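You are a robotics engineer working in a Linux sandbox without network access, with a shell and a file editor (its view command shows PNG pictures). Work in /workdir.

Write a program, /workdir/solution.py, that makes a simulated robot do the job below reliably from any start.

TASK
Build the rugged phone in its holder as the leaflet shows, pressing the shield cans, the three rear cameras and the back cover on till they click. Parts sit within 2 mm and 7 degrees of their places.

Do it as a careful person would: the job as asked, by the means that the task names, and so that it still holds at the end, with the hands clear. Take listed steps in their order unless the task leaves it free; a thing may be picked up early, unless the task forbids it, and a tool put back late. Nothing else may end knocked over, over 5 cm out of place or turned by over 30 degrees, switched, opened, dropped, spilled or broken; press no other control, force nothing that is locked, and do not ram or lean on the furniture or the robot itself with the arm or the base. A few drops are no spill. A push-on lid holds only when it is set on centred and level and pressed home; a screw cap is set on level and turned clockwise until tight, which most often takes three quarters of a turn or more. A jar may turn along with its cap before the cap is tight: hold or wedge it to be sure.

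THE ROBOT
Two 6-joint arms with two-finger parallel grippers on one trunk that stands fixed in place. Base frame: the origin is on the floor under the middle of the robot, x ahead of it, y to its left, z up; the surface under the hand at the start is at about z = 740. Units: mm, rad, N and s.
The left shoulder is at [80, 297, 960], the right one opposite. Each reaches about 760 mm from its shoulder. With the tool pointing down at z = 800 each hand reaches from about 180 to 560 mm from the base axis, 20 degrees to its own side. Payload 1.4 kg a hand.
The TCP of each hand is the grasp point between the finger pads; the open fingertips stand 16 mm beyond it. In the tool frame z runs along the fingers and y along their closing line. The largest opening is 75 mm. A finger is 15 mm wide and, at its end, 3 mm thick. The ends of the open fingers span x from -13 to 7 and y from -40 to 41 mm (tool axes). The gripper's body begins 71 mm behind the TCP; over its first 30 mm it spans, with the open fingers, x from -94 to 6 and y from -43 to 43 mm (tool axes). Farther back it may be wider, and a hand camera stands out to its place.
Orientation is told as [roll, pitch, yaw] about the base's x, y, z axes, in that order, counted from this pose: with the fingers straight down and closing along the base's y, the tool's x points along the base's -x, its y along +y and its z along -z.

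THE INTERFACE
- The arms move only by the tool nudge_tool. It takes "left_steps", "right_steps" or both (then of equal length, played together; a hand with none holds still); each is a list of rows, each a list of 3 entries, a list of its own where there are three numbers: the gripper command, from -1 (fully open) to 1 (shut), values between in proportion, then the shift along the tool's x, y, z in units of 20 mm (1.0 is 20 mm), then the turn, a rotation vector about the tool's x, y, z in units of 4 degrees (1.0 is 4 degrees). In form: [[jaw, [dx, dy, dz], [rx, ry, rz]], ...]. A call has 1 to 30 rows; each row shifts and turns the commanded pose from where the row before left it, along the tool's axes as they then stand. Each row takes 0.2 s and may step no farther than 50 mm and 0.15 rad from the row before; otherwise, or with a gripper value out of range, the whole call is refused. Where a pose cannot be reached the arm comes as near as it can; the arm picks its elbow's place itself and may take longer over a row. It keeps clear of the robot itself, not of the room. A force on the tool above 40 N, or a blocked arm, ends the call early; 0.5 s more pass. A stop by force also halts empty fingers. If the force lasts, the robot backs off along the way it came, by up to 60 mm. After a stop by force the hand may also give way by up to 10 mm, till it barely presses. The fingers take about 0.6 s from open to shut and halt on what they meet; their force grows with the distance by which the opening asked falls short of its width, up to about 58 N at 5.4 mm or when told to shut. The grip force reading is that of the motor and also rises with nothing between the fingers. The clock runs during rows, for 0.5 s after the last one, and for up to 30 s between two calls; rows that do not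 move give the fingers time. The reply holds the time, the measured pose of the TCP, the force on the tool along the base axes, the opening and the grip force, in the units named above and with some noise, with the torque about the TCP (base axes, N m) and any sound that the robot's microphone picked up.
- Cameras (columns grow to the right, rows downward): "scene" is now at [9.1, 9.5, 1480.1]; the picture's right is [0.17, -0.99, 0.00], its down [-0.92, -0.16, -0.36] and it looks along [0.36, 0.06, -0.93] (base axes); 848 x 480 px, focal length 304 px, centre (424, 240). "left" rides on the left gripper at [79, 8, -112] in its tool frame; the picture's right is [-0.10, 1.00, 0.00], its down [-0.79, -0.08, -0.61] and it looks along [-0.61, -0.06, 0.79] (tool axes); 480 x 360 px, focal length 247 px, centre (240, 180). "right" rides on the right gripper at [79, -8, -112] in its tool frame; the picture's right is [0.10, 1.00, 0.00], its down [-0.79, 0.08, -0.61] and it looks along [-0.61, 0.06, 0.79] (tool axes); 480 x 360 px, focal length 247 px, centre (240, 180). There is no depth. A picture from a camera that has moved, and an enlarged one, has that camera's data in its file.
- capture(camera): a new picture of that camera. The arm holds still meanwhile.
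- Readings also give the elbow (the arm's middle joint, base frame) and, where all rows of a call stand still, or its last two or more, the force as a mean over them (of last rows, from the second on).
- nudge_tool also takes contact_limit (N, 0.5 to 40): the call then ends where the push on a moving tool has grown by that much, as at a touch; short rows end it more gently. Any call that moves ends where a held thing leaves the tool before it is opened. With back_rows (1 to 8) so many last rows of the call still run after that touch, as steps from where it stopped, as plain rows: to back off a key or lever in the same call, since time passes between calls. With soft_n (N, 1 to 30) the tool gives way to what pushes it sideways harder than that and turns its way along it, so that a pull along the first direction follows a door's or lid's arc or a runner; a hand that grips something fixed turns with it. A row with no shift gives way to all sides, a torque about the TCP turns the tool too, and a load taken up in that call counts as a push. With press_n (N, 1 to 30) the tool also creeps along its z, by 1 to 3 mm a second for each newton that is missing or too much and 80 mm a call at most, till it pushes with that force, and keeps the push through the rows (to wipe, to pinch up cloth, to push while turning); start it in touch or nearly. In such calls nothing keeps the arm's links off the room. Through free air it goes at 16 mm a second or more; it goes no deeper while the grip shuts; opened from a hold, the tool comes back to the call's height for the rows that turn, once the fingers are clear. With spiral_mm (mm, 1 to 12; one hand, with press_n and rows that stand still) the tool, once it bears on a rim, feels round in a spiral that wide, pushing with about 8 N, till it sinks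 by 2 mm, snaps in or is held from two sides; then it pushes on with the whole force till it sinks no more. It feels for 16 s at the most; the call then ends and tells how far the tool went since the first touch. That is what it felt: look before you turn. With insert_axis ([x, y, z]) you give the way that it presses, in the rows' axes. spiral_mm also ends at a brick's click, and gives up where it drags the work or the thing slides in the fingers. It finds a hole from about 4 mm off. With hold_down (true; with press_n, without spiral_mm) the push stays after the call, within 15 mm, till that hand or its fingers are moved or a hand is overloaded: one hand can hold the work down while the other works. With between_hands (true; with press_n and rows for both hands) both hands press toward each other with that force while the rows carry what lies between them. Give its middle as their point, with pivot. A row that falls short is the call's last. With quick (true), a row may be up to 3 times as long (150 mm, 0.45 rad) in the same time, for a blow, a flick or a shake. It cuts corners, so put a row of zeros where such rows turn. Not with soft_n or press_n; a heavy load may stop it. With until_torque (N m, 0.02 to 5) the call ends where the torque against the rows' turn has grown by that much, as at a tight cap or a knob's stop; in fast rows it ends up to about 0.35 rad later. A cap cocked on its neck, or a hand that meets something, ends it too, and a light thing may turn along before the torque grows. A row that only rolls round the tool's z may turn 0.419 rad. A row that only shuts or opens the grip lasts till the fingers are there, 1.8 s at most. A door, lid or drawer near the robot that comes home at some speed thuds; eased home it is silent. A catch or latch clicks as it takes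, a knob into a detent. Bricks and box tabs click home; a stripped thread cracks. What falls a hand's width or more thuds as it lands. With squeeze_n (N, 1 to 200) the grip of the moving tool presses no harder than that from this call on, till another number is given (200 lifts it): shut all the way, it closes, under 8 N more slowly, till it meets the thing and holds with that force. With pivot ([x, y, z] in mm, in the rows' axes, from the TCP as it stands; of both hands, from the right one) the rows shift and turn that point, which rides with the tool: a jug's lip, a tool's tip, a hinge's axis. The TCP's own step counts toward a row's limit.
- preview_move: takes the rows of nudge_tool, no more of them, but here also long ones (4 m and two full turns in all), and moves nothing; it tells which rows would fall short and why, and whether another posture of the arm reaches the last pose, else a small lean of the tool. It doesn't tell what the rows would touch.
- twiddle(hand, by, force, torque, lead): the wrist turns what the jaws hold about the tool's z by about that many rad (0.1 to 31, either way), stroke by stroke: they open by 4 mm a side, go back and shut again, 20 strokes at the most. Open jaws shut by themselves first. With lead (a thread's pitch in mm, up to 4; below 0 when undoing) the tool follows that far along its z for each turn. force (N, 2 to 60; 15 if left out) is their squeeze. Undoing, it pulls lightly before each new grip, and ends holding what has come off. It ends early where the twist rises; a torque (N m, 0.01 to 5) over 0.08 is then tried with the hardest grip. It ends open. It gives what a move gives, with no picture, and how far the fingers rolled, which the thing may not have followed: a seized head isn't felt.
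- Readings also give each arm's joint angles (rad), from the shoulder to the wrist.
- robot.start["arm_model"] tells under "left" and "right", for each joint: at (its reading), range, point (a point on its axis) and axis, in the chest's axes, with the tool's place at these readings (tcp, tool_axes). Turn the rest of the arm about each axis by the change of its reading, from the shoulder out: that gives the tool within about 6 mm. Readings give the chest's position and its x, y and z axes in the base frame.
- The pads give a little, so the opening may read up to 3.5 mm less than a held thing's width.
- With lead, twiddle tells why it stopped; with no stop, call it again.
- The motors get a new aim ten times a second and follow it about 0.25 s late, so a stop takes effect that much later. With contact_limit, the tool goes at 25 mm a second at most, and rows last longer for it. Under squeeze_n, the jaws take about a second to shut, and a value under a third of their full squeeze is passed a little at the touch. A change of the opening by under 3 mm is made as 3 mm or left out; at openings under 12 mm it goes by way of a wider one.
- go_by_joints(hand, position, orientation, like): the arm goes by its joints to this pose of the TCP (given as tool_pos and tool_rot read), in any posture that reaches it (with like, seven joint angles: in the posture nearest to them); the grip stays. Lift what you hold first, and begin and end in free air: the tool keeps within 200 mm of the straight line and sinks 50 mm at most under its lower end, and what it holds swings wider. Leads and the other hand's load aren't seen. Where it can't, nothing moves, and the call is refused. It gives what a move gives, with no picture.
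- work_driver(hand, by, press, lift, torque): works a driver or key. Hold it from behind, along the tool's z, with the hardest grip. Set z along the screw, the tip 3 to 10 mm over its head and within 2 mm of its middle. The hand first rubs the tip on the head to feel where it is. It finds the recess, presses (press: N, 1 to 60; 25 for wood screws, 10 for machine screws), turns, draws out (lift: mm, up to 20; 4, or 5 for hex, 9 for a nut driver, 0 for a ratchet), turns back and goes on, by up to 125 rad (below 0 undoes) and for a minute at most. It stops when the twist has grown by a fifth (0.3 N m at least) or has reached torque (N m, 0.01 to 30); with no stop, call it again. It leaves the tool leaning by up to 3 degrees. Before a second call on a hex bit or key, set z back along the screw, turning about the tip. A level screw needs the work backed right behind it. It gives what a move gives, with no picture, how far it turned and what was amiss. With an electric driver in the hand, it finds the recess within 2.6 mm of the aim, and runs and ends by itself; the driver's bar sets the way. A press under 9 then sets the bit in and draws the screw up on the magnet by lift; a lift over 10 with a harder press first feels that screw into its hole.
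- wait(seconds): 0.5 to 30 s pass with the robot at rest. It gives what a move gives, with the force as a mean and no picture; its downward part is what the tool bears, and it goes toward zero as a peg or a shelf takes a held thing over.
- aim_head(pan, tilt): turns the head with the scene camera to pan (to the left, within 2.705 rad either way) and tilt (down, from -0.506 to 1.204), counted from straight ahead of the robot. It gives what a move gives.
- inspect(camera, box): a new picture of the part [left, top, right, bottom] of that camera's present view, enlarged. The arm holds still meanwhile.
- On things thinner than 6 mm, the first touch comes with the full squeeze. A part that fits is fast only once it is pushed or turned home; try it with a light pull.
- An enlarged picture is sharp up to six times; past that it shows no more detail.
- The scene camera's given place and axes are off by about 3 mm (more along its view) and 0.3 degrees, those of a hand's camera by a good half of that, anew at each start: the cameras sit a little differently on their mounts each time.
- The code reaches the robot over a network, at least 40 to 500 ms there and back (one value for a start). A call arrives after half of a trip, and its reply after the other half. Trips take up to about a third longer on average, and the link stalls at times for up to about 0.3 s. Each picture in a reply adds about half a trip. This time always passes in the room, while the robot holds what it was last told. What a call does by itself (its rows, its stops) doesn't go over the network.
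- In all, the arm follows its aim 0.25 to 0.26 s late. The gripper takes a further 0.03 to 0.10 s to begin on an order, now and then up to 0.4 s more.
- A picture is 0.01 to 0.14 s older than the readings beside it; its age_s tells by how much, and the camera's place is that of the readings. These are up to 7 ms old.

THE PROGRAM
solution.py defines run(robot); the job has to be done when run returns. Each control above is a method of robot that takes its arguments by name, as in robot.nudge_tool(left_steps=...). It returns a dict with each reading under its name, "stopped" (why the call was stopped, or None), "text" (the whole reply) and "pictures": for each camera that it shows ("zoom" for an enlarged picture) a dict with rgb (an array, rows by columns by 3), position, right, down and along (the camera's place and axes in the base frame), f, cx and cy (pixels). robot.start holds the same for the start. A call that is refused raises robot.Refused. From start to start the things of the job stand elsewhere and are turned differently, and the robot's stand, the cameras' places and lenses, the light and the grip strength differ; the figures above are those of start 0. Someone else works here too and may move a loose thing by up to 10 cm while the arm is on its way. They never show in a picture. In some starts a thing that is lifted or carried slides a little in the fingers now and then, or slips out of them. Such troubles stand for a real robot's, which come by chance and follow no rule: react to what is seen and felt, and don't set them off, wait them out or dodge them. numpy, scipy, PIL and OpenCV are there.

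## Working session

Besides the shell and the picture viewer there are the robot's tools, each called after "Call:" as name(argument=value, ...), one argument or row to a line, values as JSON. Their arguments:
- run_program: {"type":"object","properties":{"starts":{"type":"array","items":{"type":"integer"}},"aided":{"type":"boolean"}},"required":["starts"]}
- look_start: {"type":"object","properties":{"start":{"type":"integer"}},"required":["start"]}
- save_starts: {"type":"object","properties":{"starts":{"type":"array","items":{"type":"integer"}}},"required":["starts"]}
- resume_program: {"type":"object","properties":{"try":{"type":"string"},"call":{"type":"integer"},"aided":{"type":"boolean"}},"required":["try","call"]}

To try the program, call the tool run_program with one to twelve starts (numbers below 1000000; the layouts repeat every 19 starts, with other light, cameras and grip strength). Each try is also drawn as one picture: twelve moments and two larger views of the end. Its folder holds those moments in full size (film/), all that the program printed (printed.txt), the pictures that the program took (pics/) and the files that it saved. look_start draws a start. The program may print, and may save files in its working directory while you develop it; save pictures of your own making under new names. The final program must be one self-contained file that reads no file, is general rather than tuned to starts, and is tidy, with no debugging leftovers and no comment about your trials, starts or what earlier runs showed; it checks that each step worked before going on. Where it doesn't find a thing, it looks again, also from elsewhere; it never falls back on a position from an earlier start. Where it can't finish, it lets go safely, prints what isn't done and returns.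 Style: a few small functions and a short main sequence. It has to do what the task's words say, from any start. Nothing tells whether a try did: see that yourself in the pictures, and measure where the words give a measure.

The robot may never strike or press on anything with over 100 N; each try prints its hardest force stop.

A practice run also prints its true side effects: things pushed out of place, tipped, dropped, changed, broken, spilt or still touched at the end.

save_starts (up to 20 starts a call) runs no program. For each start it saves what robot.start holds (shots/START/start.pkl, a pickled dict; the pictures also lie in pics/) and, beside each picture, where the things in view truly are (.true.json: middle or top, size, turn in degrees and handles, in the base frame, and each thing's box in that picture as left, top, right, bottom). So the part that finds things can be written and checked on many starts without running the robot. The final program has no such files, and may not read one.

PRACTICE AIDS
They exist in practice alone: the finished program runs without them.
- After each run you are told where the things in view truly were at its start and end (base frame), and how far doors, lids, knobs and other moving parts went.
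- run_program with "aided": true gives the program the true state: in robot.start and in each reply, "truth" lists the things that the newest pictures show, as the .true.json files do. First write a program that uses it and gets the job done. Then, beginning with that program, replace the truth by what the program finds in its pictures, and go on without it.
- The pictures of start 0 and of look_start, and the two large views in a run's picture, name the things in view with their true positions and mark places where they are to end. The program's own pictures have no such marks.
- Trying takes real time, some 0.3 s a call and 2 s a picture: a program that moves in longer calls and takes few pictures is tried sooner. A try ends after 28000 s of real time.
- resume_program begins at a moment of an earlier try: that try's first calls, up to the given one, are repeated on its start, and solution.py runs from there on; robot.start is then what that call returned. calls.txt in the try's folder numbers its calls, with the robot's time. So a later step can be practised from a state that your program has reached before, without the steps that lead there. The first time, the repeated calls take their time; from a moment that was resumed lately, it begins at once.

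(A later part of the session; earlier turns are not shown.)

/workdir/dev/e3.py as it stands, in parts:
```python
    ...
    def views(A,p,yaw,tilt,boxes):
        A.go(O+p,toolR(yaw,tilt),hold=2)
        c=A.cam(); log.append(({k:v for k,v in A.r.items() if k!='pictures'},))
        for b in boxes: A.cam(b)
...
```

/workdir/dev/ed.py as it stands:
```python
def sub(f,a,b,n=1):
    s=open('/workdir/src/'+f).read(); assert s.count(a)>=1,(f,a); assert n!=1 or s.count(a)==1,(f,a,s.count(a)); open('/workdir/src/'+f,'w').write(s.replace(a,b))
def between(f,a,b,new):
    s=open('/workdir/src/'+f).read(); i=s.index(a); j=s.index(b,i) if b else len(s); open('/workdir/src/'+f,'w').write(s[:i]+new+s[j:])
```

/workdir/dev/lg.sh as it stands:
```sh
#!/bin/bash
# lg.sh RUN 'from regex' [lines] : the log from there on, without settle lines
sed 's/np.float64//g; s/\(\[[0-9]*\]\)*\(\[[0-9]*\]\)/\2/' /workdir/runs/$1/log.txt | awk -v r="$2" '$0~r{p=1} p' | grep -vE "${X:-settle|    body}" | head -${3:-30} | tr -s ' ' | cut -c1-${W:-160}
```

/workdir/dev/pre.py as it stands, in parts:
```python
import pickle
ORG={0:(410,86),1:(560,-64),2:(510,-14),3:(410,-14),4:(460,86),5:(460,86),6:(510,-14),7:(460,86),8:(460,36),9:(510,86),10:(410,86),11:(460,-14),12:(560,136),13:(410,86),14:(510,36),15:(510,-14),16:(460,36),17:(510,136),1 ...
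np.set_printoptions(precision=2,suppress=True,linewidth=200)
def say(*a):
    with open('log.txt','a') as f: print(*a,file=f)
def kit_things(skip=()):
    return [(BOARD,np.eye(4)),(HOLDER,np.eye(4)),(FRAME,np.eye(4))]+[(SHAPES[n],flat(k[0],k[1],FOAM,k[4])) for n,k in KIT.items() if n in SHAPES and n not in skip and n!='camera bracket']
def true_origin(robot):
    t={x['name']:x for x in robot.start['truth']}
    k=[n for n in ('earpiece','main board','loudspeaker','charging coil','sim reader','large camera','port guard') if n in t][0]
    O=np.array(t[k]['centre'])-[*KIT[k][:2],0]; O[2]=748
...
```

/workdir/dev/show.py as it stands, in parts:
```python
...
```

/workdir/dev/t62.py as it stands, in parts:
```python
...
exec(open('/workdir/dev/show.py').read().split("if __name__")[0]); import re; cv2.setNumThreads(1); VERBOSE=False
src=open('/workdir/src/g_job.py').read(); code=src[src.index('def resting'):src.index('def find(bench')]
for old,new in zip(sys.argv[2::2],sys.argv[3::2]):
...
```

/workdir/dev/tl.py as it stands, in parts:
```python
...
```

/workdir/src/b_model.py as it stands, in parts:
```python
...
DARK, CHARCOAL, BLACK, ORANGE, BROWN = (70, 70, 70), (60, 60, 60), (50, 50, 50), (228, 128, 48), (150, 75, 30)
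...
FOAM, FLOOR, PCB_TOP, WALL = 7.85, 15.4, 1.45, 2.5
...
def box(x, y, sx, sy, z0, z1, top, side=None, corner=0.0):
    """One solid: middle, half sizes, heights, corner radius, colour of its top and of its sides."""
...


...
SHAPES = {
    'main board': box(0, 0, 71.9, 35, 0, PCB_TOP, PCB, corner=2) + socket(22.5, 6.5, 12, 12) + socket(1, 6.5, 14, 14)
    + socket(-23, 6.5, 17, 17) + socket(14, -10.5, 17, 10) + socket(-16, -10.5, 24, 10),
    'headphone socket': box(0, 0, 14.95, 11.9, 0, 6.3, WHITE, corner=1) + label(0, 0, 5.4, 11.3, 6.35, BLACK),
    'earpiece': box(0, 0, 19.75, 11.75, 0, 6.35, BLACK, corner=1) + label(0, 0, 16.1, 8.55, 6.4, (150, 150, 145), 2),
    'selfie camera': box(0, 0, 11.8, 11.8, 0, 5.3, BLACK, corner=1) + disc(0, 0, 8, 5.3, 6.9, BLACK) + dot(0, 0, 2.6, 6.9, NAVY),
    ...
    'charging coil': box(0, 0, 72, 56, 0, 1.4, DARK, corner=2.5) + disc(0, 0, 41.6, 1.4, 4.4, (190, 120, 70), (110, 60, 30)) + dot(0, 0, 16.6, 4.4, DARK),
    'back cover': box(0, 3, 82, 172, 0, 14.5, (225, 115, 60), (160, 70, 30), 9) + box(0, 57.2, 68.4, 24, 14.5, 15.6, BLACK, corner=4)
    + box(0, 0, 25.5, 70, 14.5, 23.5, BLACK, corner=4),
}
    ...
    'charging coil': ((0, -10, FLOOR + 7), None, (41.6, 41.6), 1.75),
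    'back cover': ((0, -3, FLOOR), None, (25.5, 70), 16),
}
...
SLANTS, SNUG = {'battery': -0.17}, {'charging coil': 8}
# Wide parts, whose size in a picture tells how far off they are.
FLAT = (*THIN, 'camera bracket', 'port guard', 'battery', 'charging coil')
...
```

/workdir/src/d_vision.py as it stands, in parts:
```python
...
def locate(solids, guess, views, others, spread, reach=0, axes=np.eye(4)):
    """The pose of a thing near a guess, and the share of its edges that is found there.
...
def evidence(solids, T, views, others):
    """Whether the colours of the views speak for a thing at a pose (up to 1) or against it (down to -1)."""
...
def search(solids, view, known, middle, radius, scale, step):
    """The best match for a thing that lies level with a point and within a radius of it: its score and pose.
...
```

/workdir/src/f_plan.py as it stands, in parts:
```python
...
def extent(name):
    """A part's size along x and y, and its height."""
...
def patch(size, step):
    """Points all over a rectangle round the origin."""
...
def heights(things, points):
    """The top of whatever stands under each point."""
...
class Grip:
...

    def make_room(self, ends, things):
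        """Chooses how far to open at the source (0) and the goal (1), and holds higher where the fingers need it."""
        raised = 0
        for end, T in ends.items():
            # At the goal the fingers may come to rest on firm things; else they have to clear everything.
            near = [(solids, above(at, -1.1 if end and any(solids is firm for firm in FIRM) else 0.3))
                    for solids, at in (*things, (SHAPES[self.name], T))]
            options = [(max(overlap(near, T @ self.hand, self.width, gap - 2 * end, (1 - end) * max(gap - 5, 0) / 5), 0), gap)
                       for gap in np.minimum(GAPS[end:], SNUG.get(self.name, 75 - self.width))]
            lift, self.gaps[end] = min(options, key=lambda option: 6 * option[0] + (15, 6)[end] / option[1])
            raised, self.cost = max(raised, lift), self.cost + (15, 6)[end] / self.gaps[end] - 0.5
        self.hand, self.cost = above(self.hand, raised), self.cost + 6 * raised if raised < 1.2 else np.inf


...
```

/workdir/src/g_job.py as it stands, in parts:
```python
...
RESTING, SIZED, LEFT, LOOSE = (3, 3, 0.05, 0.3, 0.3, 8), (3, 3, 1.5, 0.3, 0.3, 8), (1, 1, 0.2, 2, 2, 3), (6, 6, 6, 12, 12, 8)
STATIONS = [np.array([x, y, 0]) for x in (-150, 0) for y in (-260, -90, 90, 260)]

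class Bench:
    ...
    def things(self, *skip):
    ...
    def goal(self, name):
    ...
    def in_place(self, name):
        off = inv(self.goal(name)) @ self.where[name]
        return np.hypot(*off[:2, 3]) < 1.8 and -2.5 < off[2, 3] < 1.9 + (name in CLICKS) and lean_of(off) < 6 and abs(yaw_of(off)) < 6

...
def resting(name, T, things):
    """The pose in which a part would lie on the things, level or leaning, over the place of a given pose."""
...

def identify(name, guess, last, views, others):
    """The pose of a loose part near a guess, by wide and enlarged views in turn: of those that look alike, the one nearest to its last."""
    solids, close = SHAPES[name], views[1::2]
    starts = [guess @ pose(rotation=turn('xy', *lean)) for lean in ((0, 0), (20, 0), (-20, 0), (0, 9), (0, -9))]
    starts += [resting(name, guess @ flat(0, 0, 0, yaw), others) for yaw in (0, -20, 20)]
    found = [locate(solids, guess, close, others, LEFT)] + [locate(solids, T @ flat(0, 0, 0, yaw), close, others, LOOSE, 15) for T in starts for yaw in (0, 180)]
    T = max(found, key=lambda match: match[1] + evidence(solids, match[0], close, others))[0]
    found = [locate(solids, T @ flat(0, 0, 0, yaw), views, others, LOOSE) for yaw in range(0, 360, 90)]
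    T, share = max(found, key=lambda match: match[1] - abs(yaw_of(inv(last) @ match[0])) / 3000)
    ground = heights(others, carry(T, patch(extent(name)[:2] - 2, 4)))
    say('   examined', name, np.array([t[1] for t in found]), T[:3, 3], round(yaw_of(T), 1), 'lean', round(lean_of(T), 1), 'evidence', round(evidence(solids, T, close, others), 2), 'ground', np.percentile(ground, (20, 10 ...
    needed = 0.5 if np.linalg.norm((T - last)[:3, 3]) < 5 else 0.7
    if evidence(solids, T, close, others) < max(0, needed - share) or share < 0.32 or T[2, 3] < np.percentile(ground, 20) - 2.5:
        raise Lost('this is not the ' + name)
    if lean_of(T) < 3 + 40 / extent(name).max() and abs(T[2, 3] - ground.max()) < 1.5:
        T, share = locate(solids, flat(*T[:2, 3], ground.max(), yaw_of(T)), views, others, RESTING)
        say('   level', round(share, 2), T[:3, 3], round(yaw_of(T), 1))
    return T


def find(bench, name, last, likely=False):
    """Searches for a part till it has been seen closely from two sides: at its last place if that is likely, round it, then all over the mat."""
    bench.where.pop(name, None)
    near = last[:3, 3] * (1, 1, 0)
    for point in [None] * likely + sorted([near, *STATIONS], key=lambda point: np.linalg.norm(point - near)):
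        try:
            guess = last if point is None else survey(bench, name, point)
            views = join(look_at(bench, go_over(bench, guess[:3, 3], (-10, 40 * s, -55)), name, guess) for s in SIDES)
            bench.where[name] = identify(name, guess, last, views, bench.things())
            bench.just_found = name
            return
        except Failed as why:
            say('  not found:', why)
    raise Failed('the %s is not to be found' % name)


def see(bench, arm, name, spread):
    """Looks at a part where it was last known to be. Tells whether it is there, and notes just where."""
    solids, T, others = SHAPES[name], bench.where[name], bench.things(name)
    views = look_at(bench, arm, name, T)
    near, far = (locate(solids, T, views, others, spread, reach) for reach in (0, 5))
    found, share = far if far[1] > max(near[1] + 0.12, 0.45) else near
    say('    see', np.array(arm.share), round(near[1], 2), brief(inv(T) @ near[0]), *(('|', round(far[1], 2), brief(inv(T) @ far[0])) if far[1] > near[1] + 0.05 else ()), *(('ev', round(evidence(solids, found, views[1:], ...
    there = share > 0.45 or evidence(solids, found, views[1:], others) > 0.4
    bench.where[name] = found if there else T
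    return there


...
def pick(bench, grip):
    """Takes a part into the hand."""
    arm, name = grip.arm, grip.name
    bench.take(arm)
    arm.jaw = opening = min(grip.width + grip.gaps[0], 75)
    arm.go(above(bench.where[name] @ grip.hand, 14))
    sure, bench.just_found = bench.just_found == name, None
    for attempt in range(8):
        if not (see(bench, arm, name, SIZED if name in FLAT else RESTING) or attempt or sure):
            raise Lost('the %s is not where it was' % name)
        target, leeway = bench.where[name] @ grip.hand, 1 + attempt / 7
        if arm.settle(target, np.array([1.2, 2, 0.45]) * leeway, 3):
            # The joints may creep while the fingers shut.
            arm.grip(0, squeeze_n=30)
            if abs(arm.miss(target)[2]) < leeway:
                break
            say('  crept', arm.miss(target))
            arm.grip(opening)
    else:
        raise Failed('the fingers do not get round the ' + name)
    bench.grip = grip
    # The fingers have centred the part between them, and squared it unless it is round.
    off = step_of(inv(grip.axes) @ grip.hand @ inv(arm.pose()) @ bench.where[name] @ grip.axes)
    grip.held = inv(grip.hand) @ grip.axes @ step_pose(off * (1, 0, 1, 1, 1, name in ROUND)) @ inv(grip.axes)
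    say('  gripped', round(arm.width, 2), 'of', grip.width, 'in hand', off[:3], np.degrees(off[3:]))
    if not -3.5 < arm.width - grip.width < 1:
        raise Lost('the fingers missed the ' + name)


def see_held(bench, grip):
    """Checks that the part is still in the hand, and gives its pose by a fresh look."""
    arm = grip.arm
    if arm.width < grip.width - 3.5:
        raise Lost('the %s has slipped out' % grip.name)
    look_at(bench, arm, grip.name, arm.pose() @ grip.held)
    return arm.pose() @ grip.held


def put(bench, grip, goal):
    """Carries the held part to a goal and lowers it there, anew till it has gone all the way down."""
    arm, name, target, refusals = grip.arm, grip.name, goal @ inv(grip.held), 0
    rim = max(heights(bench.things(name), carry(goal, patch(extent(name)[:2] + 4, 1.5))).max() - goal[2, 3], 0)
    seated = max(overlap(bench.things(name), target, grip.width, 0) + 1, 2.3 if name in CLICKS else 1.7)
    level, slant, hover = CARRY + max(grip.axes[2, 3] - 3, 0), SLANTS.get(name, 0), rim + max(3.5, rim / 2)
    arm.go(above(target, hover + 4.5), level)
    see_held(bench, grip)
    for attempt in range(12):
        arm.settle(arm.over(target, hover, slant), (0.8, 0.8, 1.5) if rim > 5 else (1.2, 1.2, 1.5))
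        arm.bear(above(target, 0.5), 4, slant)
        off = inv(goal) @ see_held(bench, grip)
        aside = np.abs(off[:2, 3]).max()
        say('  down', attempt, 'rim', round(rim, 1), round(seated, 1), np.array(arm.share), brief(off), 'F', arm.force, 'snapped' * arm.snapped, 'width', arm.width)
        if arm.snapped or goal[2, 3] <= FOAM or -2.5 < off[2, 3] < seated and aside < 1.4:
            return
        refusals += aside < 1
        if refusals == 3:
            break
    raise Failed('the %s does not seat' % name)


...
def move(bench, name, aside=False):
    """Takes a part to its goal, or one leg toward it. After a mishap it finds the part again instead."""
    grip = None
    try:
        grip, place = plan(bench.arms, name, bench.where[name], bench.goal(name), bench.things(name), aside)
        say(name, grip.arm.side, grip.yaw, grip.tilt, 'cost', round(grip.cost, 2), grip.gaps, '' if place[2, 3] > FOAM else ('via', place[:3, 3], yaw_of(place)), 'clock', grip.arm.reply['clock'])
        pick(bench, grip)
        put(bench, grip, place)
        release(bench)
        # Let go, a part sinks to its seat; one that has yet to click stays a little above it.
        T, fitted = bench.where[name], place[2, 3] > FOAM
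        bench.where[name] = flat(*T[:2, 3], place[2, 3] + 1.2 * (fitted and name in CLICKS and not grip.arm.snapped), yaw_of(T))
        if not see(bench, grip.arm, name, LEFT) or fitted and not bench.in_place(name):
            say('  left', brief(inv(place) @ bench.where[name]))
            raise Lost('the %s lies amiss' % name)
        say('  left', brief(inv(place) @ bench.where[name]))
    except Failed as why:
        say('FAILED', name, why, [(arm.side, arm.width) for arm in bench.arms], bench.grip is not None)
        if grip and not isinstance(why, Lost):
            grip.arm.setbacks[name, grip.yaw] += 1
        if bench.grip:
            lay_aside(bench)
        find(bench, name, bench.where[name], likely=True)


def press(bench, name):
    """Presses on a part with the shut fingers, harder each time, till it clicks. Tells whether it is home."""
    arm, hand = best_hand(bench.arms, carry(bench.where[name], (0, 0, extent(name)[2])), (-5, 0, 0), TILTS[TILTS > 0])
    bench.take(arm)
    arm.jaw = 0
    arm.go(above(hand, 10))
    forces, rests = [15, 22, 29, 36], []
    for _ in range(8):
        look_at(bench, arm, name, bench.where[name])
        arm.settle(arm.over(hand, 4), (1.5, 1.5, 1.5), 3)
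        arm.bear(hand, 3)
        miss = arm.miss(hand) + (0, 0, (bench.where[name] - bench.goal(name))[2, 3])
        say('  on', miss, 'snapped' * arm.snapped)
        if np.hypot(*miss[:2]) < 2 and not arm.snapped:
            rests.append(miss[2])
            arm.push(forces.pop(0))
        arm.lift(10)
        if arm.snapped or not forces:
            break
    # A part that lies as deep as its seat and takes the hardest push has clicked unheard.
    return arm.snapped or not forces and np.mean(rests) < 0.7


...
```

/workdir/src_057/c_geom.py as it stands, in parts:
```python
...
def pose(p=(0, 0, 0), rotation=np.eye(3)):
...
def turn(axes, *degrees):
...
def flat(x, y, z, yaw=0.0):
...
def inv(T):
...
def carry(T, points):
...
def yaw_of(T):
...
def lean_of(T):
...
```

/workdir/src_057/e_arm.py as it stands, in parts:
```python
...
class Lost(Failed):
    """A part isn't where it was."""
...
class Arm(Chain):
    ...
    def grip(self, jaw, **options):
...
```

View /workdir/v/a.png

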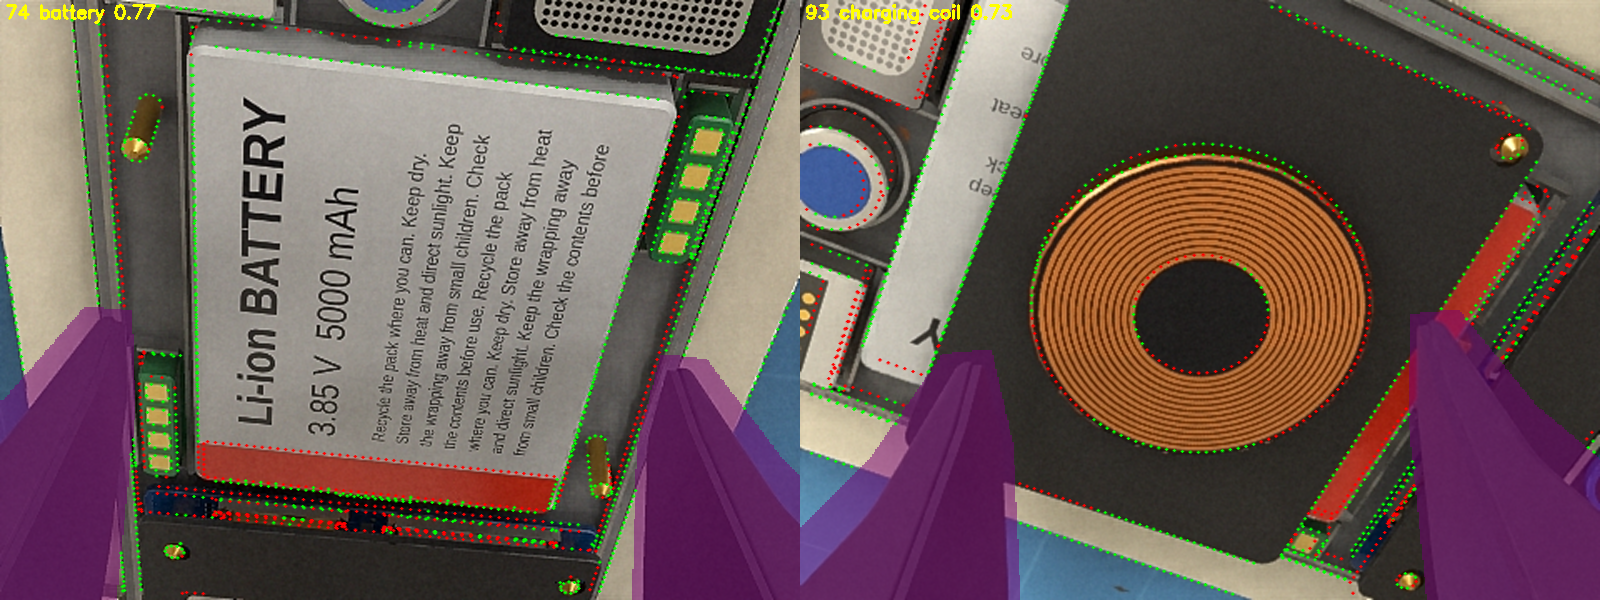

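```bash
cd /workdir && cat > dev/st5.py <<'EOF'
# last 'down' and 'left' readings of each part before DONE
import re,glob,sys,numpy as np,collections
np.set_printoptions(precision=2,suppress=True,linewidth=200)
num=lambda s:[float(x) for x in s.split()]
R=collections.defaultdict(list)
for pre in sys.argv[1:]:
  for f in sorted(glob.glob('/workdir/runs/%s*/log.txt'%pre)):
    down=left=None
    for l in open(f):
        m=re.search(r'down \d+ rim.*?\] \[([^]]*)\] \[([^]]*)\] F',l)
        if m: down=num(m[1])+num(m[2])
        m=re.search(r' left \[([^]]*)\] \[([^]]*)\]',l)
        if m: left=num(m[1])+num(m[2])
        m=re.search(r'DONE (.*) \d+',l)
        if m and down and left: R[m[1]].append((f.split('/')[3],down,left)); down=left=None
for n,v in R.items():
    d=np.array([x[1] for x in v]); L=np.array([x[2] for x in v]); a=np.abs(L[:,:2]).max(1)
    print('%-18s'%n,'down',d[:,:3].mean(0),d[:,:3].std(0),'left',L[:,:2].mean(0),L[:,:2].std(0),'top',np.sort(a)[-4:],v[a.argmax()][0][2:].replace('_start',':'),'lean',np.sort(np.hypot(L[:,3],L[:,4]))[-2:])
EOF
python3 dev/st5.py 054 055 056 059; cat dev/fin.py | head -30
```

```text
main board         down [-0.16  0.13  1.  ] [0.4  0.23 0.43] left [-0.09  0.13] [0.34 0.2 ] top [0.55 0.57 0.59 0.71] 5:58 lean [0.45 0.54]
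headphone socket   down [0.   0.09 0.25] [0.27 0.43 0.32] left [-0.05  0.08] [0.22 0.27] top [0.45 0.45 0.5  1.02] 9:78 lean [1.71 1.81]
earpiece           down [ 0.05 -0.03 -0.03] [0.35 0.46 0.6 ] left [-0.08 -0.09] [0.36 0.37] top [0.86 1.11 1.34 1.41] 9:96 lean [2.   3.91]
selfie camera      down [0.13 0.02 0.27] [0.42 0.41 0.52] left [-0.09 -0.07] [0.75 0.55] top [1.21 1.26 1.33 1.35] 9:78 lean [1. 1.]
long shield can    down [-0.03  0.02  1.48] [0.36 0.18 0.31] left [0.24 0.01] [0.28 0.14] top [0.64 0.65 0.77 0.83] 9:96 lean [2.38 2.44]
short shield can   down [-0.07 -0.06  1.41] [0.4  0.2  0.34] left [ 0.29 -0.  ] [0.41 0.15] top [0.66 0.73 0.75 1.83] 9:84 lean [2.78 2.82]
large camera       down [ 0.25 -0.2   0.81] [0.38 0.52 0.71] left [ 0.11 -0.03] [0.33 0.28] top [0.61 0.73 0.76 1.38] 9:88 lean [0.8  1.17]
medium camera      down [ 0.25 -0.28  0.79] [0.31 0.31 0.53] left [ 0.23 -0.18] [0.32 0.29] top [0.78 1.03 1.13 1.38] 9:96 lean [2.1  2.38]
small camera       down [ 0.39 -0.1   0.64] [0.39 0.38 0.53] left [0.22 0.08] [0.4  0.57] top [0.74 0.78 1.58 3.18] 4:30 lean [2.2  2.33]
camera bracket     down [0.09 0.06 0.71] [0.44 0.31 0.27] left [0.81 0.24] [0.47 0.37] top [1.44 1.46 1.46 1.89] 6:77 lean [2.57 3.57]
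loudspeaker        down [0.   0.09 0.22] [0.28 0.31 0.52] left [-0.16  0.11] [0.66 0.23] top [0.46 0.49 0.55 4.12] 6:75 lean [0.98 1.1 ]
vibration motor    down [ 0.24 -0.04  0.23] [0.31 0.26 0.51] left [0.2  0.03] [0.27 0.22] top [0.6  0.62 0.63 0.65] 6:61 lean [1.62 1.63]
sim reader         down [-0.05 -0.03  0.18] [0.41 0.23 0.45] left [-0.28 -0.12] [0.23 0.21] top [0.6  0.6  0.61 0.88] 9:88 lean [1.92 2.2 ]
charge port board  down [ 0.04 -0.04  0.54] [0.36 0.45 0.36] left [ 0.03 -0.11] [0.37 0.42] top [0.75 0.76 1.06 1.14] 5:40 lean [2.35 3.4 ]
port guard         down [ 0.2  -0.14  0.09] [0.4  0.26 0.36] left [0.16 0.01] [0.86 0.31] top [0.9  0.92 0.96 4.47] 6:65 lean [7.73 7.92]
far antenna strip  down [ 0.14  0.18 -0.16] [0.4  0.41 0.47] left [-0.03  0.01] [0.33 0.34] top [0.56 0.58 0.61 0.72] 6:66 lean [2.1 2.1]
near antenna strip down [0.12 0.46 0.18] [0.32 0.33 0.46] left [-0.07  0.25] [0.28 0.28] top [0.69 0.79 0.82 1.01] 5:50 lean [0.92 1.12]
battery            down [0.19 0.11 0.24] [0.25 0.5  0.5 ] left [ 0.1 -0.1] [0.23 0.37] top [0.44 0.46 0.59 1.46] 9:86 lean [0.92 1.4 ]
charging coil      down [0.   0.   0.46] [0.41 0.4  0.43] left [ 0.17 -0.01] [0.41 0.42] top [0.79 0.84 0.91 1.15] 9:86 lean [0.7 1. ]
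back cover         down [-0.02 -0.54  1.26] [0.41 0.39 0.46] left [ 0.12 -0.07] [0.45 0.54] top [1.02 1.09 1.4  1.49] 4:34 lean [1.24 1.5 ]
# final truth of every part in aided runs: fin.py RUNPREFIX
import pickle,sys,glob,numpy as np
exec(open('/workdir/dev/pre.py').read().split('np.set_print')[0])
G={'earpiece':(0,74,767),'selfie camera':(26,74,767),'headphone socket':(-26,74,767),'loudspeaker':(-21,-56.5,767),'vibration motor':(5,-56.5,767),'sim reader':(26.25,-56.5,766),'main board':(0,47.5,768),'camera bracket':(0,47.5,771),'charge port board':(0,-74,768),'port guard':(0,-74,770),'antenna strip+':(32.6,14,767),'antenna strip-':(-32.6,-34,767),'flat battery':(0,-8,767),'charging coil':(0,-10,773),'long shield can':(-16,37,770),'short shield can':(14,37,770),'large camera':(-23,54,772),'medium camera':(1,54,772),'small camera':(22.5,54,772),'rugged back cover':(0,0,775)}
for d in sorted(sum((glob.glob('/workdir/runs/%s*'%a) for a in sys.argv[1:]),[])):
    try: f=open(d+'/truth.pkl','rb')
    except OSError: continue
    O=np.array([*ORG[int(d.split('start')[1])%19],0]); last={}; n=0
    while True:
        try: n,_,truth=pickle.load(f)
        except EOFError: break
        for t in truth:
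            k=t['name']; p=np.array(t['centre'])-O
            if k=='antenna strip':
                if p[1]<-100: continue
                k+='+' if p[0]>0 else '-'
            last[k]=(n,p,t.get('yaw',0)+90,t.get('tilt',0))
    bad=[]
    for k,g in G.items():
        if k not in last: bad.append(k+' unseen'); continue
        m,p,yaw,tilt=last[k]; yaw=(yaw+180)%360-180
        if np.hypot(*(p-g)[:2])>2.1 or abs(p[2]-g[2])>1.1 or tilt>3 or abs(yaw)>5 and 'motor' not in k: bad.append('%s@%d/%d %s yaw %d tilt %d'%(k,m,n,(p-g).round(1),yaw,tilt))
    print(d.split('/')[-1],'OK' if not bad else bad)
```

```bash
cd /workdir && dev/lg.sh 059_start79 'DONE small' 22 | cut -c1-130; dev/lg.sh 059_start79 'DONE charge' 12 | cut -c1-130; TH=1.1 python3 dev/tl.py 059_start79 guard | tail -4;  echo; dev/lg.sh 059_start84 'DONE long' 42 | cut -c1-130
```

```text
DONE small camera 652
camera bracket left 270 10 cost 9.06 [(3.0), (3.0)] clock 691.9
[48] see [0.91 0.91] 0.78 [ 0.07 -0.27 0.75] [ 0.3 -0. -0.3]
[49] see [0.92 0.92] 0.71 [-0.18 0.07 0.12] [ 0.1 -0.1 0.1]
[50] see [0.93 0.93] 0.39 [-1.75 -1.12 0.16] [-0. -0. -5.5] ev 0.56
[51] see [0.87 0.87] 0.77 [ 0.08 1.32 -0.36] [ 0. -0. 6.3]
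[52] see [0.88 0.88] 0.76 [-0.17 -0.28 0.06] [ 0.1 0. -0.4]
 gripped 71.5 of 72 in hand [-0.21 -0.08 0.13] [ 0.09 0.17 -0.23]
 down 0 rim 8.7 1.7 [0.68 0.54] [-1.94 1.35 5.83] [0.2 0.3 0.2] F [ 0.2 -0.3 2.4] width 71.4
 down 1 rim 8.7 1.7 [0.73 0.58] [0.26 0.25 3. ] [0.2 0.1 0.1] F [-1. 0.7 2.3] width 71.4
 down 2 rim 8.7 1.7 [0.71 0.57] [-0.1 0.57 2.96] [ 0.2 -0. 0.2] F [-1.4 1.4 2.1] width 71.4
 down 3 rim 8.7 1.7 [0.72 0.58] [0.06 0.73 3. ] [-0. -0. 0.1] F [-0.7 -0.6 3. ] width 71.4
FAILED camera bracket the camera bracket does not seat [('left', 71.4), ('right', 75.0)] True
 laying aside camera bracket 10.577767779938618 [-140. -100. 0.]
 down 0 rim 0.0 1.7 [0.78 0.79] [-0.68 0.55 2.49] [ 0. 0.2 -0.1] F [-1.6 2.7 2. ] width 71.4
 released [0. 0. 0.] [-0.44 0.94 -1.85] 0.0
[57] examined camera bracket [0.75 0.02 0.52 0.04] [-140.64 -99.69 0.15] -0.2 lean 0.2 evidence 0.63 ground [0. 0.]
[58] level 0.75 [-140.64 -99.69 0.09] -0.2
AGAIN camera bracket [-140.64 -147.19 -18.76] [ 0.2 0. -0.2]
camera bracket left 0 -10 cost 2.83 [(22.0), (12.0)] clock 811.0
[59] see [0.88 0.86] 0.64 [-0.06 0.13 0.21] [ 0. 0.2 -0. ]
[60] see [0.84 0.82] 0.62 [-0.31 0.01 0.19] [0.1 0.2 0.1]
DONE charge port board 1067
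port guard right 90 5 cost 0.2 [(22.0), (12.0)] clock 1085.9
[79] see [0.83 0.76] 0.86 [-0.33 -0.98 0.42] [ 0.2 -0. 0.1]
[80] see [0.81 0.76] 0.47 [-0.28 0.01 -0.05] [0. 0. 0.1]
 gripped 49.4 of 50 in hand [-0.15 -0.15 0.01] [-0. 0.19 0.16]
 down 0 rim 6.6 1.7 [0.78 0.69] [-0.35 -0.65 0.02] [ 0.1 0.1 -0. ] F [2.1 1.7 2. ] width 49.4
 released [0. 0. 0.] [-0.5 -0.33 -1.47] 0.4
[81] see [0.8 0.7] 0.79 [-0.19 1. 0.22] [7.7 0.7 0.3]
 left [-0.53 0.35 0.22] [7.7 0.7 0.3]
FAILED port guard the port guard lies amiss [('left', 47.0), ('right', 62.4)] False
[86] examined port guard [0.86 0.15 0.71 0.12] [ -0.51 -74.02 19.41] 0.1 lean 1.2 evidence 0.83 ground [18.54 25.4 ]
DONE port guard 1136
[0] None port guard [-127 -315   11    0    0]
[80] None port guard [  1 -73  36   0   1]
[80] None port guard [  0 -74  22   0   1]

DONE long shield can 387
short shield can left 0 5 cost 0.2 [(22.0), (12.0)] clock 410.1
[33] see [0.88 0.87] 0.9 [ 0.08 -0.2 0. ] [ 0. -0.1 0. ]
[34] see [0.88 0.88] 0.86 [ 0.07 -0.01 0. ] [-0. -0.1 0. ]
[35] see [0.89 0.88] 0.84 [-0.18 0.06 0. ] [-0. -0.1 -0. ]
 gripped 9.0 of 10 in hand [ 0.36 0.02 -0.6 ] [ 0.34 0.02 -0.3 ]
 down 0 rim 1.4 2.3 [0.77 0.7 ] [-0.37 -0.16 1.01] [-0.3 0.4 -0.3] F [ 0.6 -1.4 1.4] width 9.0
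 released [0. 0. 0.] [ 0.1 -0.04 -0.13] 0.0
[36] see [0.76 0.5 ] 0.27 [-0. 0.25 0. ] [-0.3 -0.2 -0. ] | 0.58 [-1.47 0.22 -0.01] [ 2. -0.7 0.2]
 left [-1.83 0.07 1.19] [ 2.2 -0.6 -0.1]
FAILED short shield can the short shield can lies amiss [('left', 22.0), ('right', 75.1)] False
[41] examined short shield can [0.69 0.26 0.69 0.26] [13.83 36.77 20.7 ] -0.5 lean 1.3 evidence 0.46 ground [19.14 19.18]
 on [-0.23 0.58 0.66] 
 press left 15 True [-1.5 2. -0.2]
DONE short shield can 466
large camera left 270 5 cost 0.2 [(22.0), (12.0)] clock 492.1
[42] see [0.73 0.75] 0.79 [0.18 0. 0. ] [-0.1 0. -0. ]
[43] see [0.73 0.73] 0.73 [-0.11 -0.04 0. ] [-0. 0. 0.]
 gripped 15.9 of 17 in hand [ 0.49 -1.26 0.7 ] [-0.46 -0.03 -0.24]
 down 0 rim 2.6 2.3 [0.78 0.6 ] [-0.31 0.77 2.41] [ 0.3 -0. 0.2] F [-2.9 1. 1.3] width 15.9
 down 1 rim 2.6 2.3 [0.79 0.58] [-0.04 0.97 2.64] [ 0.3 0. -0. ] F [ 0.8 -0.7 1.8] width 15.9
 down 2 rim 2.6 2.3 [0.79 0.6 ] [0.08 0.61 2.35] [0.2 0.1 0.1] F [ 0.9 -0.6 3. ] width 15.9
FAILED large camera the large camera does not seat [('left', 15.9), ('right', 75.1)] True
 laying aside large camera 1.8552875695732842 [-100. -100. 0.]
 down 0 rim 0.0 2.3 [0.84 0.81] [-0.98 -0.55 -0.4 ] [-0.1 0.2 -0.1] F [ 0.3 -0.5 1.4] width 15.9
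 released [0. 0. 0.] [-0. 0.1 0. ] 0.0
[48] examined large camera [0.82 0.81 0.82 0.81] [-100.77 -100.75 -0.48] -0.2 lean 0.3 evidence 0.46 ground [0. 0.]
[49] level 0.7 [-101.02 -100.8 -0.03] -0.1
AGAIN large camera [ -77.89 -154.89 -19.4 ] [0.2 0.1 0. ]
large camera right 90 25 cost 1.83 [(22.0), (12.0)] clock 597.6
[50] see [0.83 0.83] 0.81 [-0.06 -0.03 0. ] [-0. -0. -0.1]
[51] see [0.85 0.86] 0.79 [-0.02 -0.03 0. ] [-0. -0. 0.1]
 gripped 15.9 of 17 in hand [ 0.32 -0.73 0.12] [-0.11 0.01 0.26]
 down 0 rim 2.6 2.3 [0.78 0.69] [0.37 0.42 1.7 ] [ 0.9 0.2 -0.2] F [-3.4 -3.1 0.6] width 15.9
 released [0. 0. 0.] [-0.12 -0.22 0.17] 0.0
[52] see [0.77 0.62] 0.71 [-0.35 -0.25 0.1 ] [-0.4 0.2 0.1]
 left [0.02 0.17 1.3 ] [-0.2 0.3 -0.1]
 on [0.28 0.36 1.88] 
 press left 15 True [-1.9 1.3 1.1]
DONE large camera 646
medium camera left 270 5 cost 0.45 [(22.0), (8.0)] clock 677.4
[53] see [0.68 0.67] 0.79 [ 0.02 -0.27 0. ] [0. 0. 0.2]
```

```bash
cd /workdir && dev/lg.sh 059_start96 'DONE long' 34 | cut -c1-150; TH=1.6 python3 dev/tl.py 059_start96 short large medium | tail -14; dev/lg.sh 059_start96 'DONE sim' 16 | cut -c1-150;
```

```text
DONE long shield can 561
short shield can left 0 5 cost 0.2 [(22.0), 12] ('via', array([-60., 140., 0.]), (0.0)) clock 549.4
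[40] see [0.78 0.78] 0.79 [ 0.01 -0.07 0. ] [ 0. -0.1 0.1]
[41] see [0.78 0.77] 0.75 [ 0.03 -0.01 0. ] [ 0. -0. 0.]
[42] see [0.75 0.76] 0.76 [-0.06 -0.05 0. ] [ 0. -0. -0.1]
 gripped 8.8 of 10 in hand [-0.76 -0.01 0.12] [ 0.11 -0.02 -0.33]
 down 0 rim 0.0 2.3 [0.83 0.82] [-0.24 -0.97 -0.5 ] [-0.5 0.3 -0.2] F [-2.2 0.7 0.8] width 8.8
 released [0. 0. 0.] [ 0.2 0.08 -0.81] -0.2
[43] see [0.82 0.82] 0.72 [-0.4 -0.05 0. ] [ 0.4 -0.9 0.3]
 left [-0.64 -1.02 0. ] [ 0.4 -0.9 0.1]
AGAIN short shield can [-73.52 102.45 -19.94] [ 0.1 -1. -0.6]
short shield can right 0 30 cost 3.45 [(12.0), (12.0)] clock 588.7
[44] see [0.79 0.79] 0.9 [ 0.16 -0.08 -0. ] [ 0. 0. -0.1]
[45] see [0.77 0.78] 0.82 [0.03 0.01 0. ] [ 0. -0. 0.1]
[46] see [0.78 0.8 ] 0.9 [-0.01 0.01 0. ] [0. 0. 0.1]
 crept [ 1.36 -0.39 3.05]
[47] see [0.77 0.78] 0.87 [-0.1 -0.7 0. ] [-0. 0. 1.]
[48] see [0.79 0.8 ] 0.88 [-0.03 0.01 0. ] [-0. -0. -0.]
STOP stopped in row 2 (right hand): the held thing left the tool; the commanded pose is now the measured one [-1.2 -2.2 -0.5] 0.0 stopped in row 2 (ri
FAILED short shield can stopped in row 2 (right hand): the held thing left the tool; the commanded pose is now the measured one [('left', 21.8), ('rig
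[53] examined short shield can [0.8 0. 0.8 0. ] [-59.47 142.3 0.11] -3.1 lean 3.9 evidence 0.48 ground [0. 0.]
[54] level 0.71 [-59.47 142.1 -0. ] -3.3
AGAIN short shield can [-72.32 105.56 -19.97] [-0.4 -0.1 -3.9]
short shield can left 0 40 cost 6.5 [(12.0), (12.0)] clock 729.6
[55] see [0.67 0.7 ] 0.79 [-0.02 -0.15 0. ] [ 0. -0.1 0.4]
[56] see [0.69 0.71] 0.64 [-0.01 0.05 0. ] [ 0. -0.1 0.2]
[57] see [0.69 0.71] 0.61 [-0.03 -0.01 0. ] [ 0. -0.1 0. ]
 gripped 8.8 of 10 in hand [-0.63 -0.57 0.46] [ 0.08 -0.23 0.11]
 down 0 rim 1.4 2.8 [0.71 0.67] [0.1 0.08 1.81] [ 0.3 -0.4 -0.1] F [-4. 2.6 2.4] width 8.8
 released [0. 0. 0.] [ 0.2 -0.11 0.19] -0.2
[58] see [0.73 0.7 ] 0.62 [0.44 0.03 0.07] [ 0.1 -1.6 0. ]
 left [0.55 0.1 1.27] [-0.3 -1.6 -0.1]
 on [2.84 2.06 1.89] 
 on [0.86 0.94 1.11] 
[0] None short shield can [-27 275  10  90   0]
[42] None short shield can [-61 140   8   0   0]
[42] None short shield can [-60 139   2   0   1]
[48] None short shield can [-59 142   2  -3   0]
[57] None short shield can [14 37 32  0  1]
[57] None short shield can [16 37 23  0  1]
[67] None short shield can [14 36 22  0  0]
DONE sim reader 1406
charge port board right 270 0 cost 0.97 [(22.0), (12.0)] clock 1511.9
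[101] see [0.87 0.88] 0.86 [-0.03 0.11 0.1 ] [-0. 0. 0.1]
[102] see [0.86 0.87] 0.91 [0.01 0.13 0.17] [-0. 0. -0.]
 gripped 45.6 of 46 in hand [-0.94 0.08 0.39] [-0.04 -0.02 -0.03]
 down 0 rim 8.0 1.7 [0.75 0.66] [0.94 1.66 8.86] [ 1.2 -0.4 0.2] F [3.8 0.8 4.3] width 45.6
 down 1 rim 8.0 1.7 [0.75 0.66] [0.75 0.89 8.36] [ 0.8 -0.2 0.1] F [3.3 0. 4.6] width 45.6
 down 2 rim 8.0 1.7 [0.74 0.66] [0.72 0.82 8.2 ] [ 0.8 -0.3 0.1] F [ 1.8 -1.2 4.3] width 45.6
 down 3 rim 8.0 1.7 [0.75 0.65] [1.01 2.21 8.97] [ 0.8 -0.2 0.2] F [-5. -1.6 2.7] width 45.6
 down 4 rim 8.0 1.7 [0.73 0.64] [0.28 0.6 0.44] [0.1 0.1 0.1] F [-4.6 -0.3 0.6] width 45.6
 released [0. 0. 0.] [1.72 0.19 0.1 ] 0.5
[103] see [0.76 0.65] 0.63 [ 0.06 -0.45 0.04] [-1.1 0.2 -0.1]
 left [0.34 0.15 0.04] [-1.1 0.2 0. ]
DONE charge port board 1507
port guard right 0 15 cost 0.51 [(22.0), (12.0)] clock 1609.4
[104] see [0.91 0.91] 0.94 [-0.24 0.11 0.08] [-0. -0.4 -0. ]
```

```bash
cd /workdir && cp -r src src_059 && cat dev/t62.py | head -40 && python3 - <<'EOF'
exec(open('/workdir/dev/ed.py').read())
sub('b_model.py',"""    'back cover': box(0, 3, 82, 172, 0, 14.5, (225, 115, 60), (160, 70, 30), 9) + box(0, 57.2, 68.4, 24, 14.5, 15.6, BLACK, corner=4)
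    + box(0, 0, 25.5, 70, 14.5, 23.5, BLACK, corner=4),""","""    'back cover': box(0, 3.9, 81.7, 171.3, 0, 14.85, (225, 115, 60), (160, 70, 30), 9) + box(0, 58.15, 67.8, 24, 14.85, 15.45, BLACK, corner=4)
    + box(0, 0, 25.2, 71.5, 14.85, 23.4, BLACK, corner=4),""")
sub('b_model.py',"'back cover': ((0, -3, FLOOR), None, (25.5, 70), 16),","'back cover': ((0, -3.9, FLOOR), None, (25.5, 71), 16.3),")
sub('b_model.py',"""# Wide parts, whose size""","""# How far from its place a part may seem to lie, where that is less than usual: farther off, the battery rides on its pocket's wall.
PLAY = {'battery': 1.1}
# Wide parts, whose size""")
sub('f_plan.py',"""    def make_room(self, ends, things):""","""    def holds(self):
        \"\"\"Whether the fingers stand as far apart as they do on the part.\"\"\"
        return -3 - self.width / 40 < self.arm.width - self.width < 1.2

    def make_room(self, ends, things):""")
sub('g_job.py',"np.hypot(*off[:2, 3]) < 1.8 and","np.hypot(*off[:2, 3]) < PLAY.get(name, 1.8) and")
between('g_job.py',"def identify(","def find(bench",'''def identify(name, guess, last, goal, views, others):
    """The pose of a loose part near a guess, by wide and enlarged views in turn: of those that look alike, the one nearest to its last."""
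    def ground(T):
        return heights(others, carry(T, patch(extent(name)[:2] - 2, 4)))

    def buried(T):
        return T[2, 3] < np.percentile(ground(T), 20) - 2.5

    solids, close = SHAPES[name], views[1::2]
    starts = [guess @ pose(rotation=turn('xy', *lean)) for lean in ((0, 0), (20, 0), (-20, 0), (0, 9), (0, -9))]
    starts += [resting(name, guess @ flat(0, 0, 0, yaw), others) for yaw in (0, -20, 20)]
    found = [locate(solids, T, close, others, LEFT) for T in (guess, goal) if np.linalg.norm((T - guess)[:2, 3]) < 20]
    found += [locate(solids, T @ flat(0, 0, 0, yaw), close, others, LOOSE, 15) for T in starts for yaw in (0, 180)]
    T = max(found, key=lambda match: match[1] + evidence(solids, match[0], close, others) - buried(match[0]))[0]
    found = [locate(solids, T @ flat(0, 0, 0, yaw), views, others, LOOSE) for yaw in range(0, 360, 90)]
    T, share = max(found, key=lambda match: match[1] - abs(yaw_of(inv(last) @ match[0])) / 3000)
    say('   examined', name, np.array([t[1] for t in found]), T[:3, 3], round(yaw_of(T), 1), 'lean', round(lean_of(T), 1), 'evidence', round(evidence(solids, T, close, others), 2), 'ground', np.percentile(ground(T), (20, 100)))
    needed = 0.5 if np.linalg.norm((T - last)[:2, 3]) < 5 else 0.7
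    if evidence(solids, T, close, others) < max(0, needed - share) or share < 0.32 or buried(T):
        raise Lost('this is not the ' + name)
    if lean_of(T) < 3 + 40 / extent(name).max() and abs(T[2, 3] - ground(T).max()) < 1.5:
        T, share = locate(solids, flat(*T[:2, 3], ground(T).max(), yaw_of(T)), views, others, RESTING)
        say('   level', round(share, 2), T[:3, 3], round(yaw_of(T), 1))
    return T


''')
sub('g_job.py',"identify(name, guess, last, views, bench.things())","identify(name, guess, last, bench.goal(name), views, bench.things())")
sub('g_job.py','''Tells whether it is there, and notes just where."""''','''Gives the evidence that it is there, and notes just where if that is clear."""''')
sub('g_job.py',"""    there = share > 0.45 or evidence(solids, found, views[1:], others) > 0.4
    bench.where[name] = found if there else T
    return there""","""    there = 1 if share > 0.45 else evidence(solids, found, views[1:], others)
    bench.where[name] = found if there > CLEAR else T
    return there""")
sub('g_job.py',"STATIONS =","CLEAR = 0.4\nSTATIONS =")
sub('g_job.py',"""        if not (see(bench, arm, name, SIZED if name in FLAT else RESTING) or attempt or sure):""","""        # Once it has been seen, the fingers may hide it.
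        if see(bench, arm, name, SIZED if name in FLAT else RESTING) < (-0.2 if attempt or sure else CLEAR):""")
sub('g_job.py',"    if not -3.5 < arm.width - grip.width < 1:","    if not grip.holds():")
sub('g_job.py',"    if arm.width < grip.width - 3.5:","    if not grip.holds():")
sub('g_job.py',"seated and aside < 1.4:","seated and aside < 1 + attempt / 8:")
sub('g_job.py',"if not see(bench, grip.arm, name, LEFT) or fitted","if see(bench, grip.arm, name, LEFT) < CLEAR or fitted")
sub('g_job.py',"forces, rests = [15, 22, 29, 36], []\n    for _ in range(8):","forces, rests = [15, 22, 29, 36, 46], []\n    for _ in range(10):")
EOF
grep -n "def identify" -A3 src/g_job.py; grep -n "^def find(" src/g_job.py
cat runs/05[4-9]_*/log.txt | sed 's/\(\[[0-9]*\]\)*\(\[[0-9]*\]\)//' | awk '/gripped/{w=$4; g=$2} / down /{d=$NF-w; if(d>0.3||d<-2.5) print w,g,$NF}' | sort | uniq -c | sort -k2,2n | awk '$2!=70.0' | head
```

```text
# regression of identify() on the examinations of drop runs and real mishaps
exec(open('/workdir/dev/show.py').read().split("if __name__")[0]); import re; cv2.setNumThreads(1); VERBOSE=False
src=open('/workdir/src/g_job.py').read(); code=src[src.index('def resting'):src.index('def find(bench')]
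for old,new in zip(sys.argv[2::2],sys.argv[3::2]):
    assert old in code,old
    code=code.replace(old,new)
code=code.replace("    needed = ","    LAST[:]=share,evidence(solids,T,close,others),T[2,3]-np.percentile(ground,20),np.linalg.norm(carry(T,(0,0,extent(name)[2]/2))-P)\n    needed = "); LAST=[]; ALL=[]
exec(code)
rows=[]
for d in sorted(glob.glob('/workdir/runs/05[78]*'))+['/workdir/runs/056_start74']:
    f=open(d+'/truth.pkl','rb'); R=[]; O=np.array([*ORG[int(d.split('start')[1])%19],748]); seen=set()
    while True:
        try: R.append(pickle.load(f))
        except EOFError: break
    for l in open(d+'/log.txt'):
        m=re.search(r'\[(\d+)\]   examined ([a-z ]+) \[',l)
        if not m or m[2]=='back cover': continue
        n=int(m[1]); t=[t for k,_,T in R if k<n-3 for t in T if t['name'].endswith(m[2])][-1]
        g=loadloc(d.split('/')[-1],n-4)['guess']; key=(m[2],*(g[:3,3]/3).round())
        if key not in seen: rows.append((d.split('/')[-1],n,m[2],np.array(t['centre'])-O,t['yaw']+90,t.get('tilt',0),g))
        seen.add(key)
out=Counter(); bad=[]; t0=time.time()
for run,n,name,p,yaw,tilt,g in rows[int(sys.argv[1])::2]:
    d=loadloc(run,n); near=np.linalg.norm((g[:3,3]-p)[:2])<20 and g[2,3]<35 and tilt<60
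    P=p
    try: T=identify(name,g,g@pose((9,0,0)),d['views'],d['others'])
    except Lost: T=None
    ok=T is not None and np.linalg.norm(carry(T,(0,0,extent(name)[2]/2))-p)<3 and abs((yaw_of(T)-yaw+180)%360-180)<6 and abs(lean_of(T)-tilt)<5
    k='ok' if ok else 'WRONG' if T is not None else 'MISS' if near else 'rejected'; out[name[-7:],k]+=1
    ALL.append((run,n,name,k,*LAST))
    if k.isupper(): bad.append(str(np.array(LAST))+'%s %s:%d %s t%d g%s %s'%(k,run[1:].replace('_start','/'),n,name[-7:],tilt,(g[:3,3]-p).round(),'' if T is None else '%s %d %d'%((T[:3,3]-p).round(),yaw_of(T)-yaw,lean_of(T))))
print(dict(out),round((time.time()-t0)/sum(out.values()),1),'s each'); print(*bad,sep='\n')
pickle.dump(ALL,open('/tmp/id%s.pkl'%sys.argv[1],'wb'))
126:def identify(name, guess, last, goal, views, others):
127-    """The pose of a loose part near a guess, by wide and enlarged views in turn: of those that look alike, the one nearest to its last."""
128-    def ground(T):
129-        return heights(others, carry(T, patch(extent(name)[:2] - 2, 4)))
152:def find(bench, name, last, likely=False):
```

```bash
cd /workdir && sed -i 's/np.percentile(ground,20)/np.percentile(ground(T),20)/; s/identify(name,g,g@pose((9,0,0)),/identify(name,g,g@pose((9,0,0)),pose(PARTS[name][0]) if not PARTS[name][1] else pose(PARTS["main board"][0])@pose(PARTS[name][0]),/; s#+\[./workdir/runs/056_start74.\]#+["/workdir/runs/056_start74"]+sorted(glob.glob("/workdir/runs/059*"))#' dev/t62.py && sed -i "s/if not m or m\[2\]=='back cover': continue/if not m or m[2]=='back cover' or (d[-11:-8]=='059' and (int(m[1])<13 or len(seen)>3)): continue/" dev/t62.py && (timeout 570 python3 dev/t62.py 0 > /tmp/r0.txt 2>&1 & timeout 570 python3 dev/t62.py 1 > /tmp/r1.txt 2>&1; wait); cat /tmp/r0.txt /tmp/r1.txt |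 cut -c1-400
```

```text
Traceback (most recent call last):
  File "/workdir/dev/t62.py", line 18, in <module>
    n=int(m[1]); t=[t for k,_,T in R if k<n-3 for t in T if t['name'].endswith(m[2])][-1]
                   ~~~~~~~~~~~~~~~~~~~~~~~~~~~~~~~~~~~~~~~~~~~~~~~~~~~~~~~~~~~~~~~~~~^^^^
IndexError: list index out of range
Traceback (most recent call last):
  File "/workdir/dev/t62.py", line 18, in <module>
    n=int(m[1]); t=[t for k,_,T in R if k<n-3 for t in T if t['name'].endswith(m[2])][-1]
                   ~~~~~~~~~~~~~~~~~~~~~~~~~~~~~~~~~~~~~~~~~~~~~~~~~~~~~~~~~~~~~~~~~~^^^^
IndexError: list index out of range
```

```bash
cd /workdir && sed -i "s/or len(seen)>3))/or len(seen)>3 or 'antenna' in m[2]))/" dev/t62.py && (timeout 570 python3 dev/t62.py 0 > /tmp/r0.txt 2>&1 & timeout 570 python3 dev/t62.py 1 > /tmp/r1.txt 2>&1; wait); cat /tmp/r0.txt /tmp/r1.txt | cut -c1-500
```

```text
Traceback (most recent call last):
  File "/workdir/dev/t62.py", line 18, in <module>
    n=int(m[1]); t=[t for k,_,T in R if k<n-3 for t in T if t['name'].endswith(m[2])][-1]
                   ~~~~~~~~~~~~~~~~~~~~~~~~~~~~~~~~~~~~~~~~~~~~~~~~~~~~~~~~~~~~~~~~~~^^^^
IndexError: list index out of range
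Traceback (most recent call last):
  File "/workdir/dev/t62.py", line 18, in <module>
    n=int(m[1]); t=[t for k,_,T in R if k<n-3 for t in T if t['name'].endswith(m[2])][-1]
                   ~~~~~~~~~~~~~~~~~~~~~~~~~~~~~~~~~~~~~~~~~~~~~~~~~~~~~~~~~~~~~~~~~~^^^^
IndexError: list index out of range
```

```bash
cd /workdir && python3 - <<'EOF'
s=open('dev/t62.py').read()
s=s.replace("n=int(m[1]); t=[t for k,_,T in R if k<n-3 for t in T if t['name'].endswith(m[2])][-1]","n=int(m[1]); t=[t for k,_,T in R if k<n-3 for t in T if t['name'].endswith(m[2])]\n        if not t: continue\n        t=t[-1]")
open('dev/t62.py','w').write(s)
EOF
(timeout 570 python3 dev/t62.py 0 > /tmp/r0.txt 2>&1 & timeout 570 python3 dev/t62.py 1 > /tmp/r1.txt 2>&1; wait); cat /tmp/r0.txt /tmp/r1.txt | cut -c1-600
```

```text
(no output)
```

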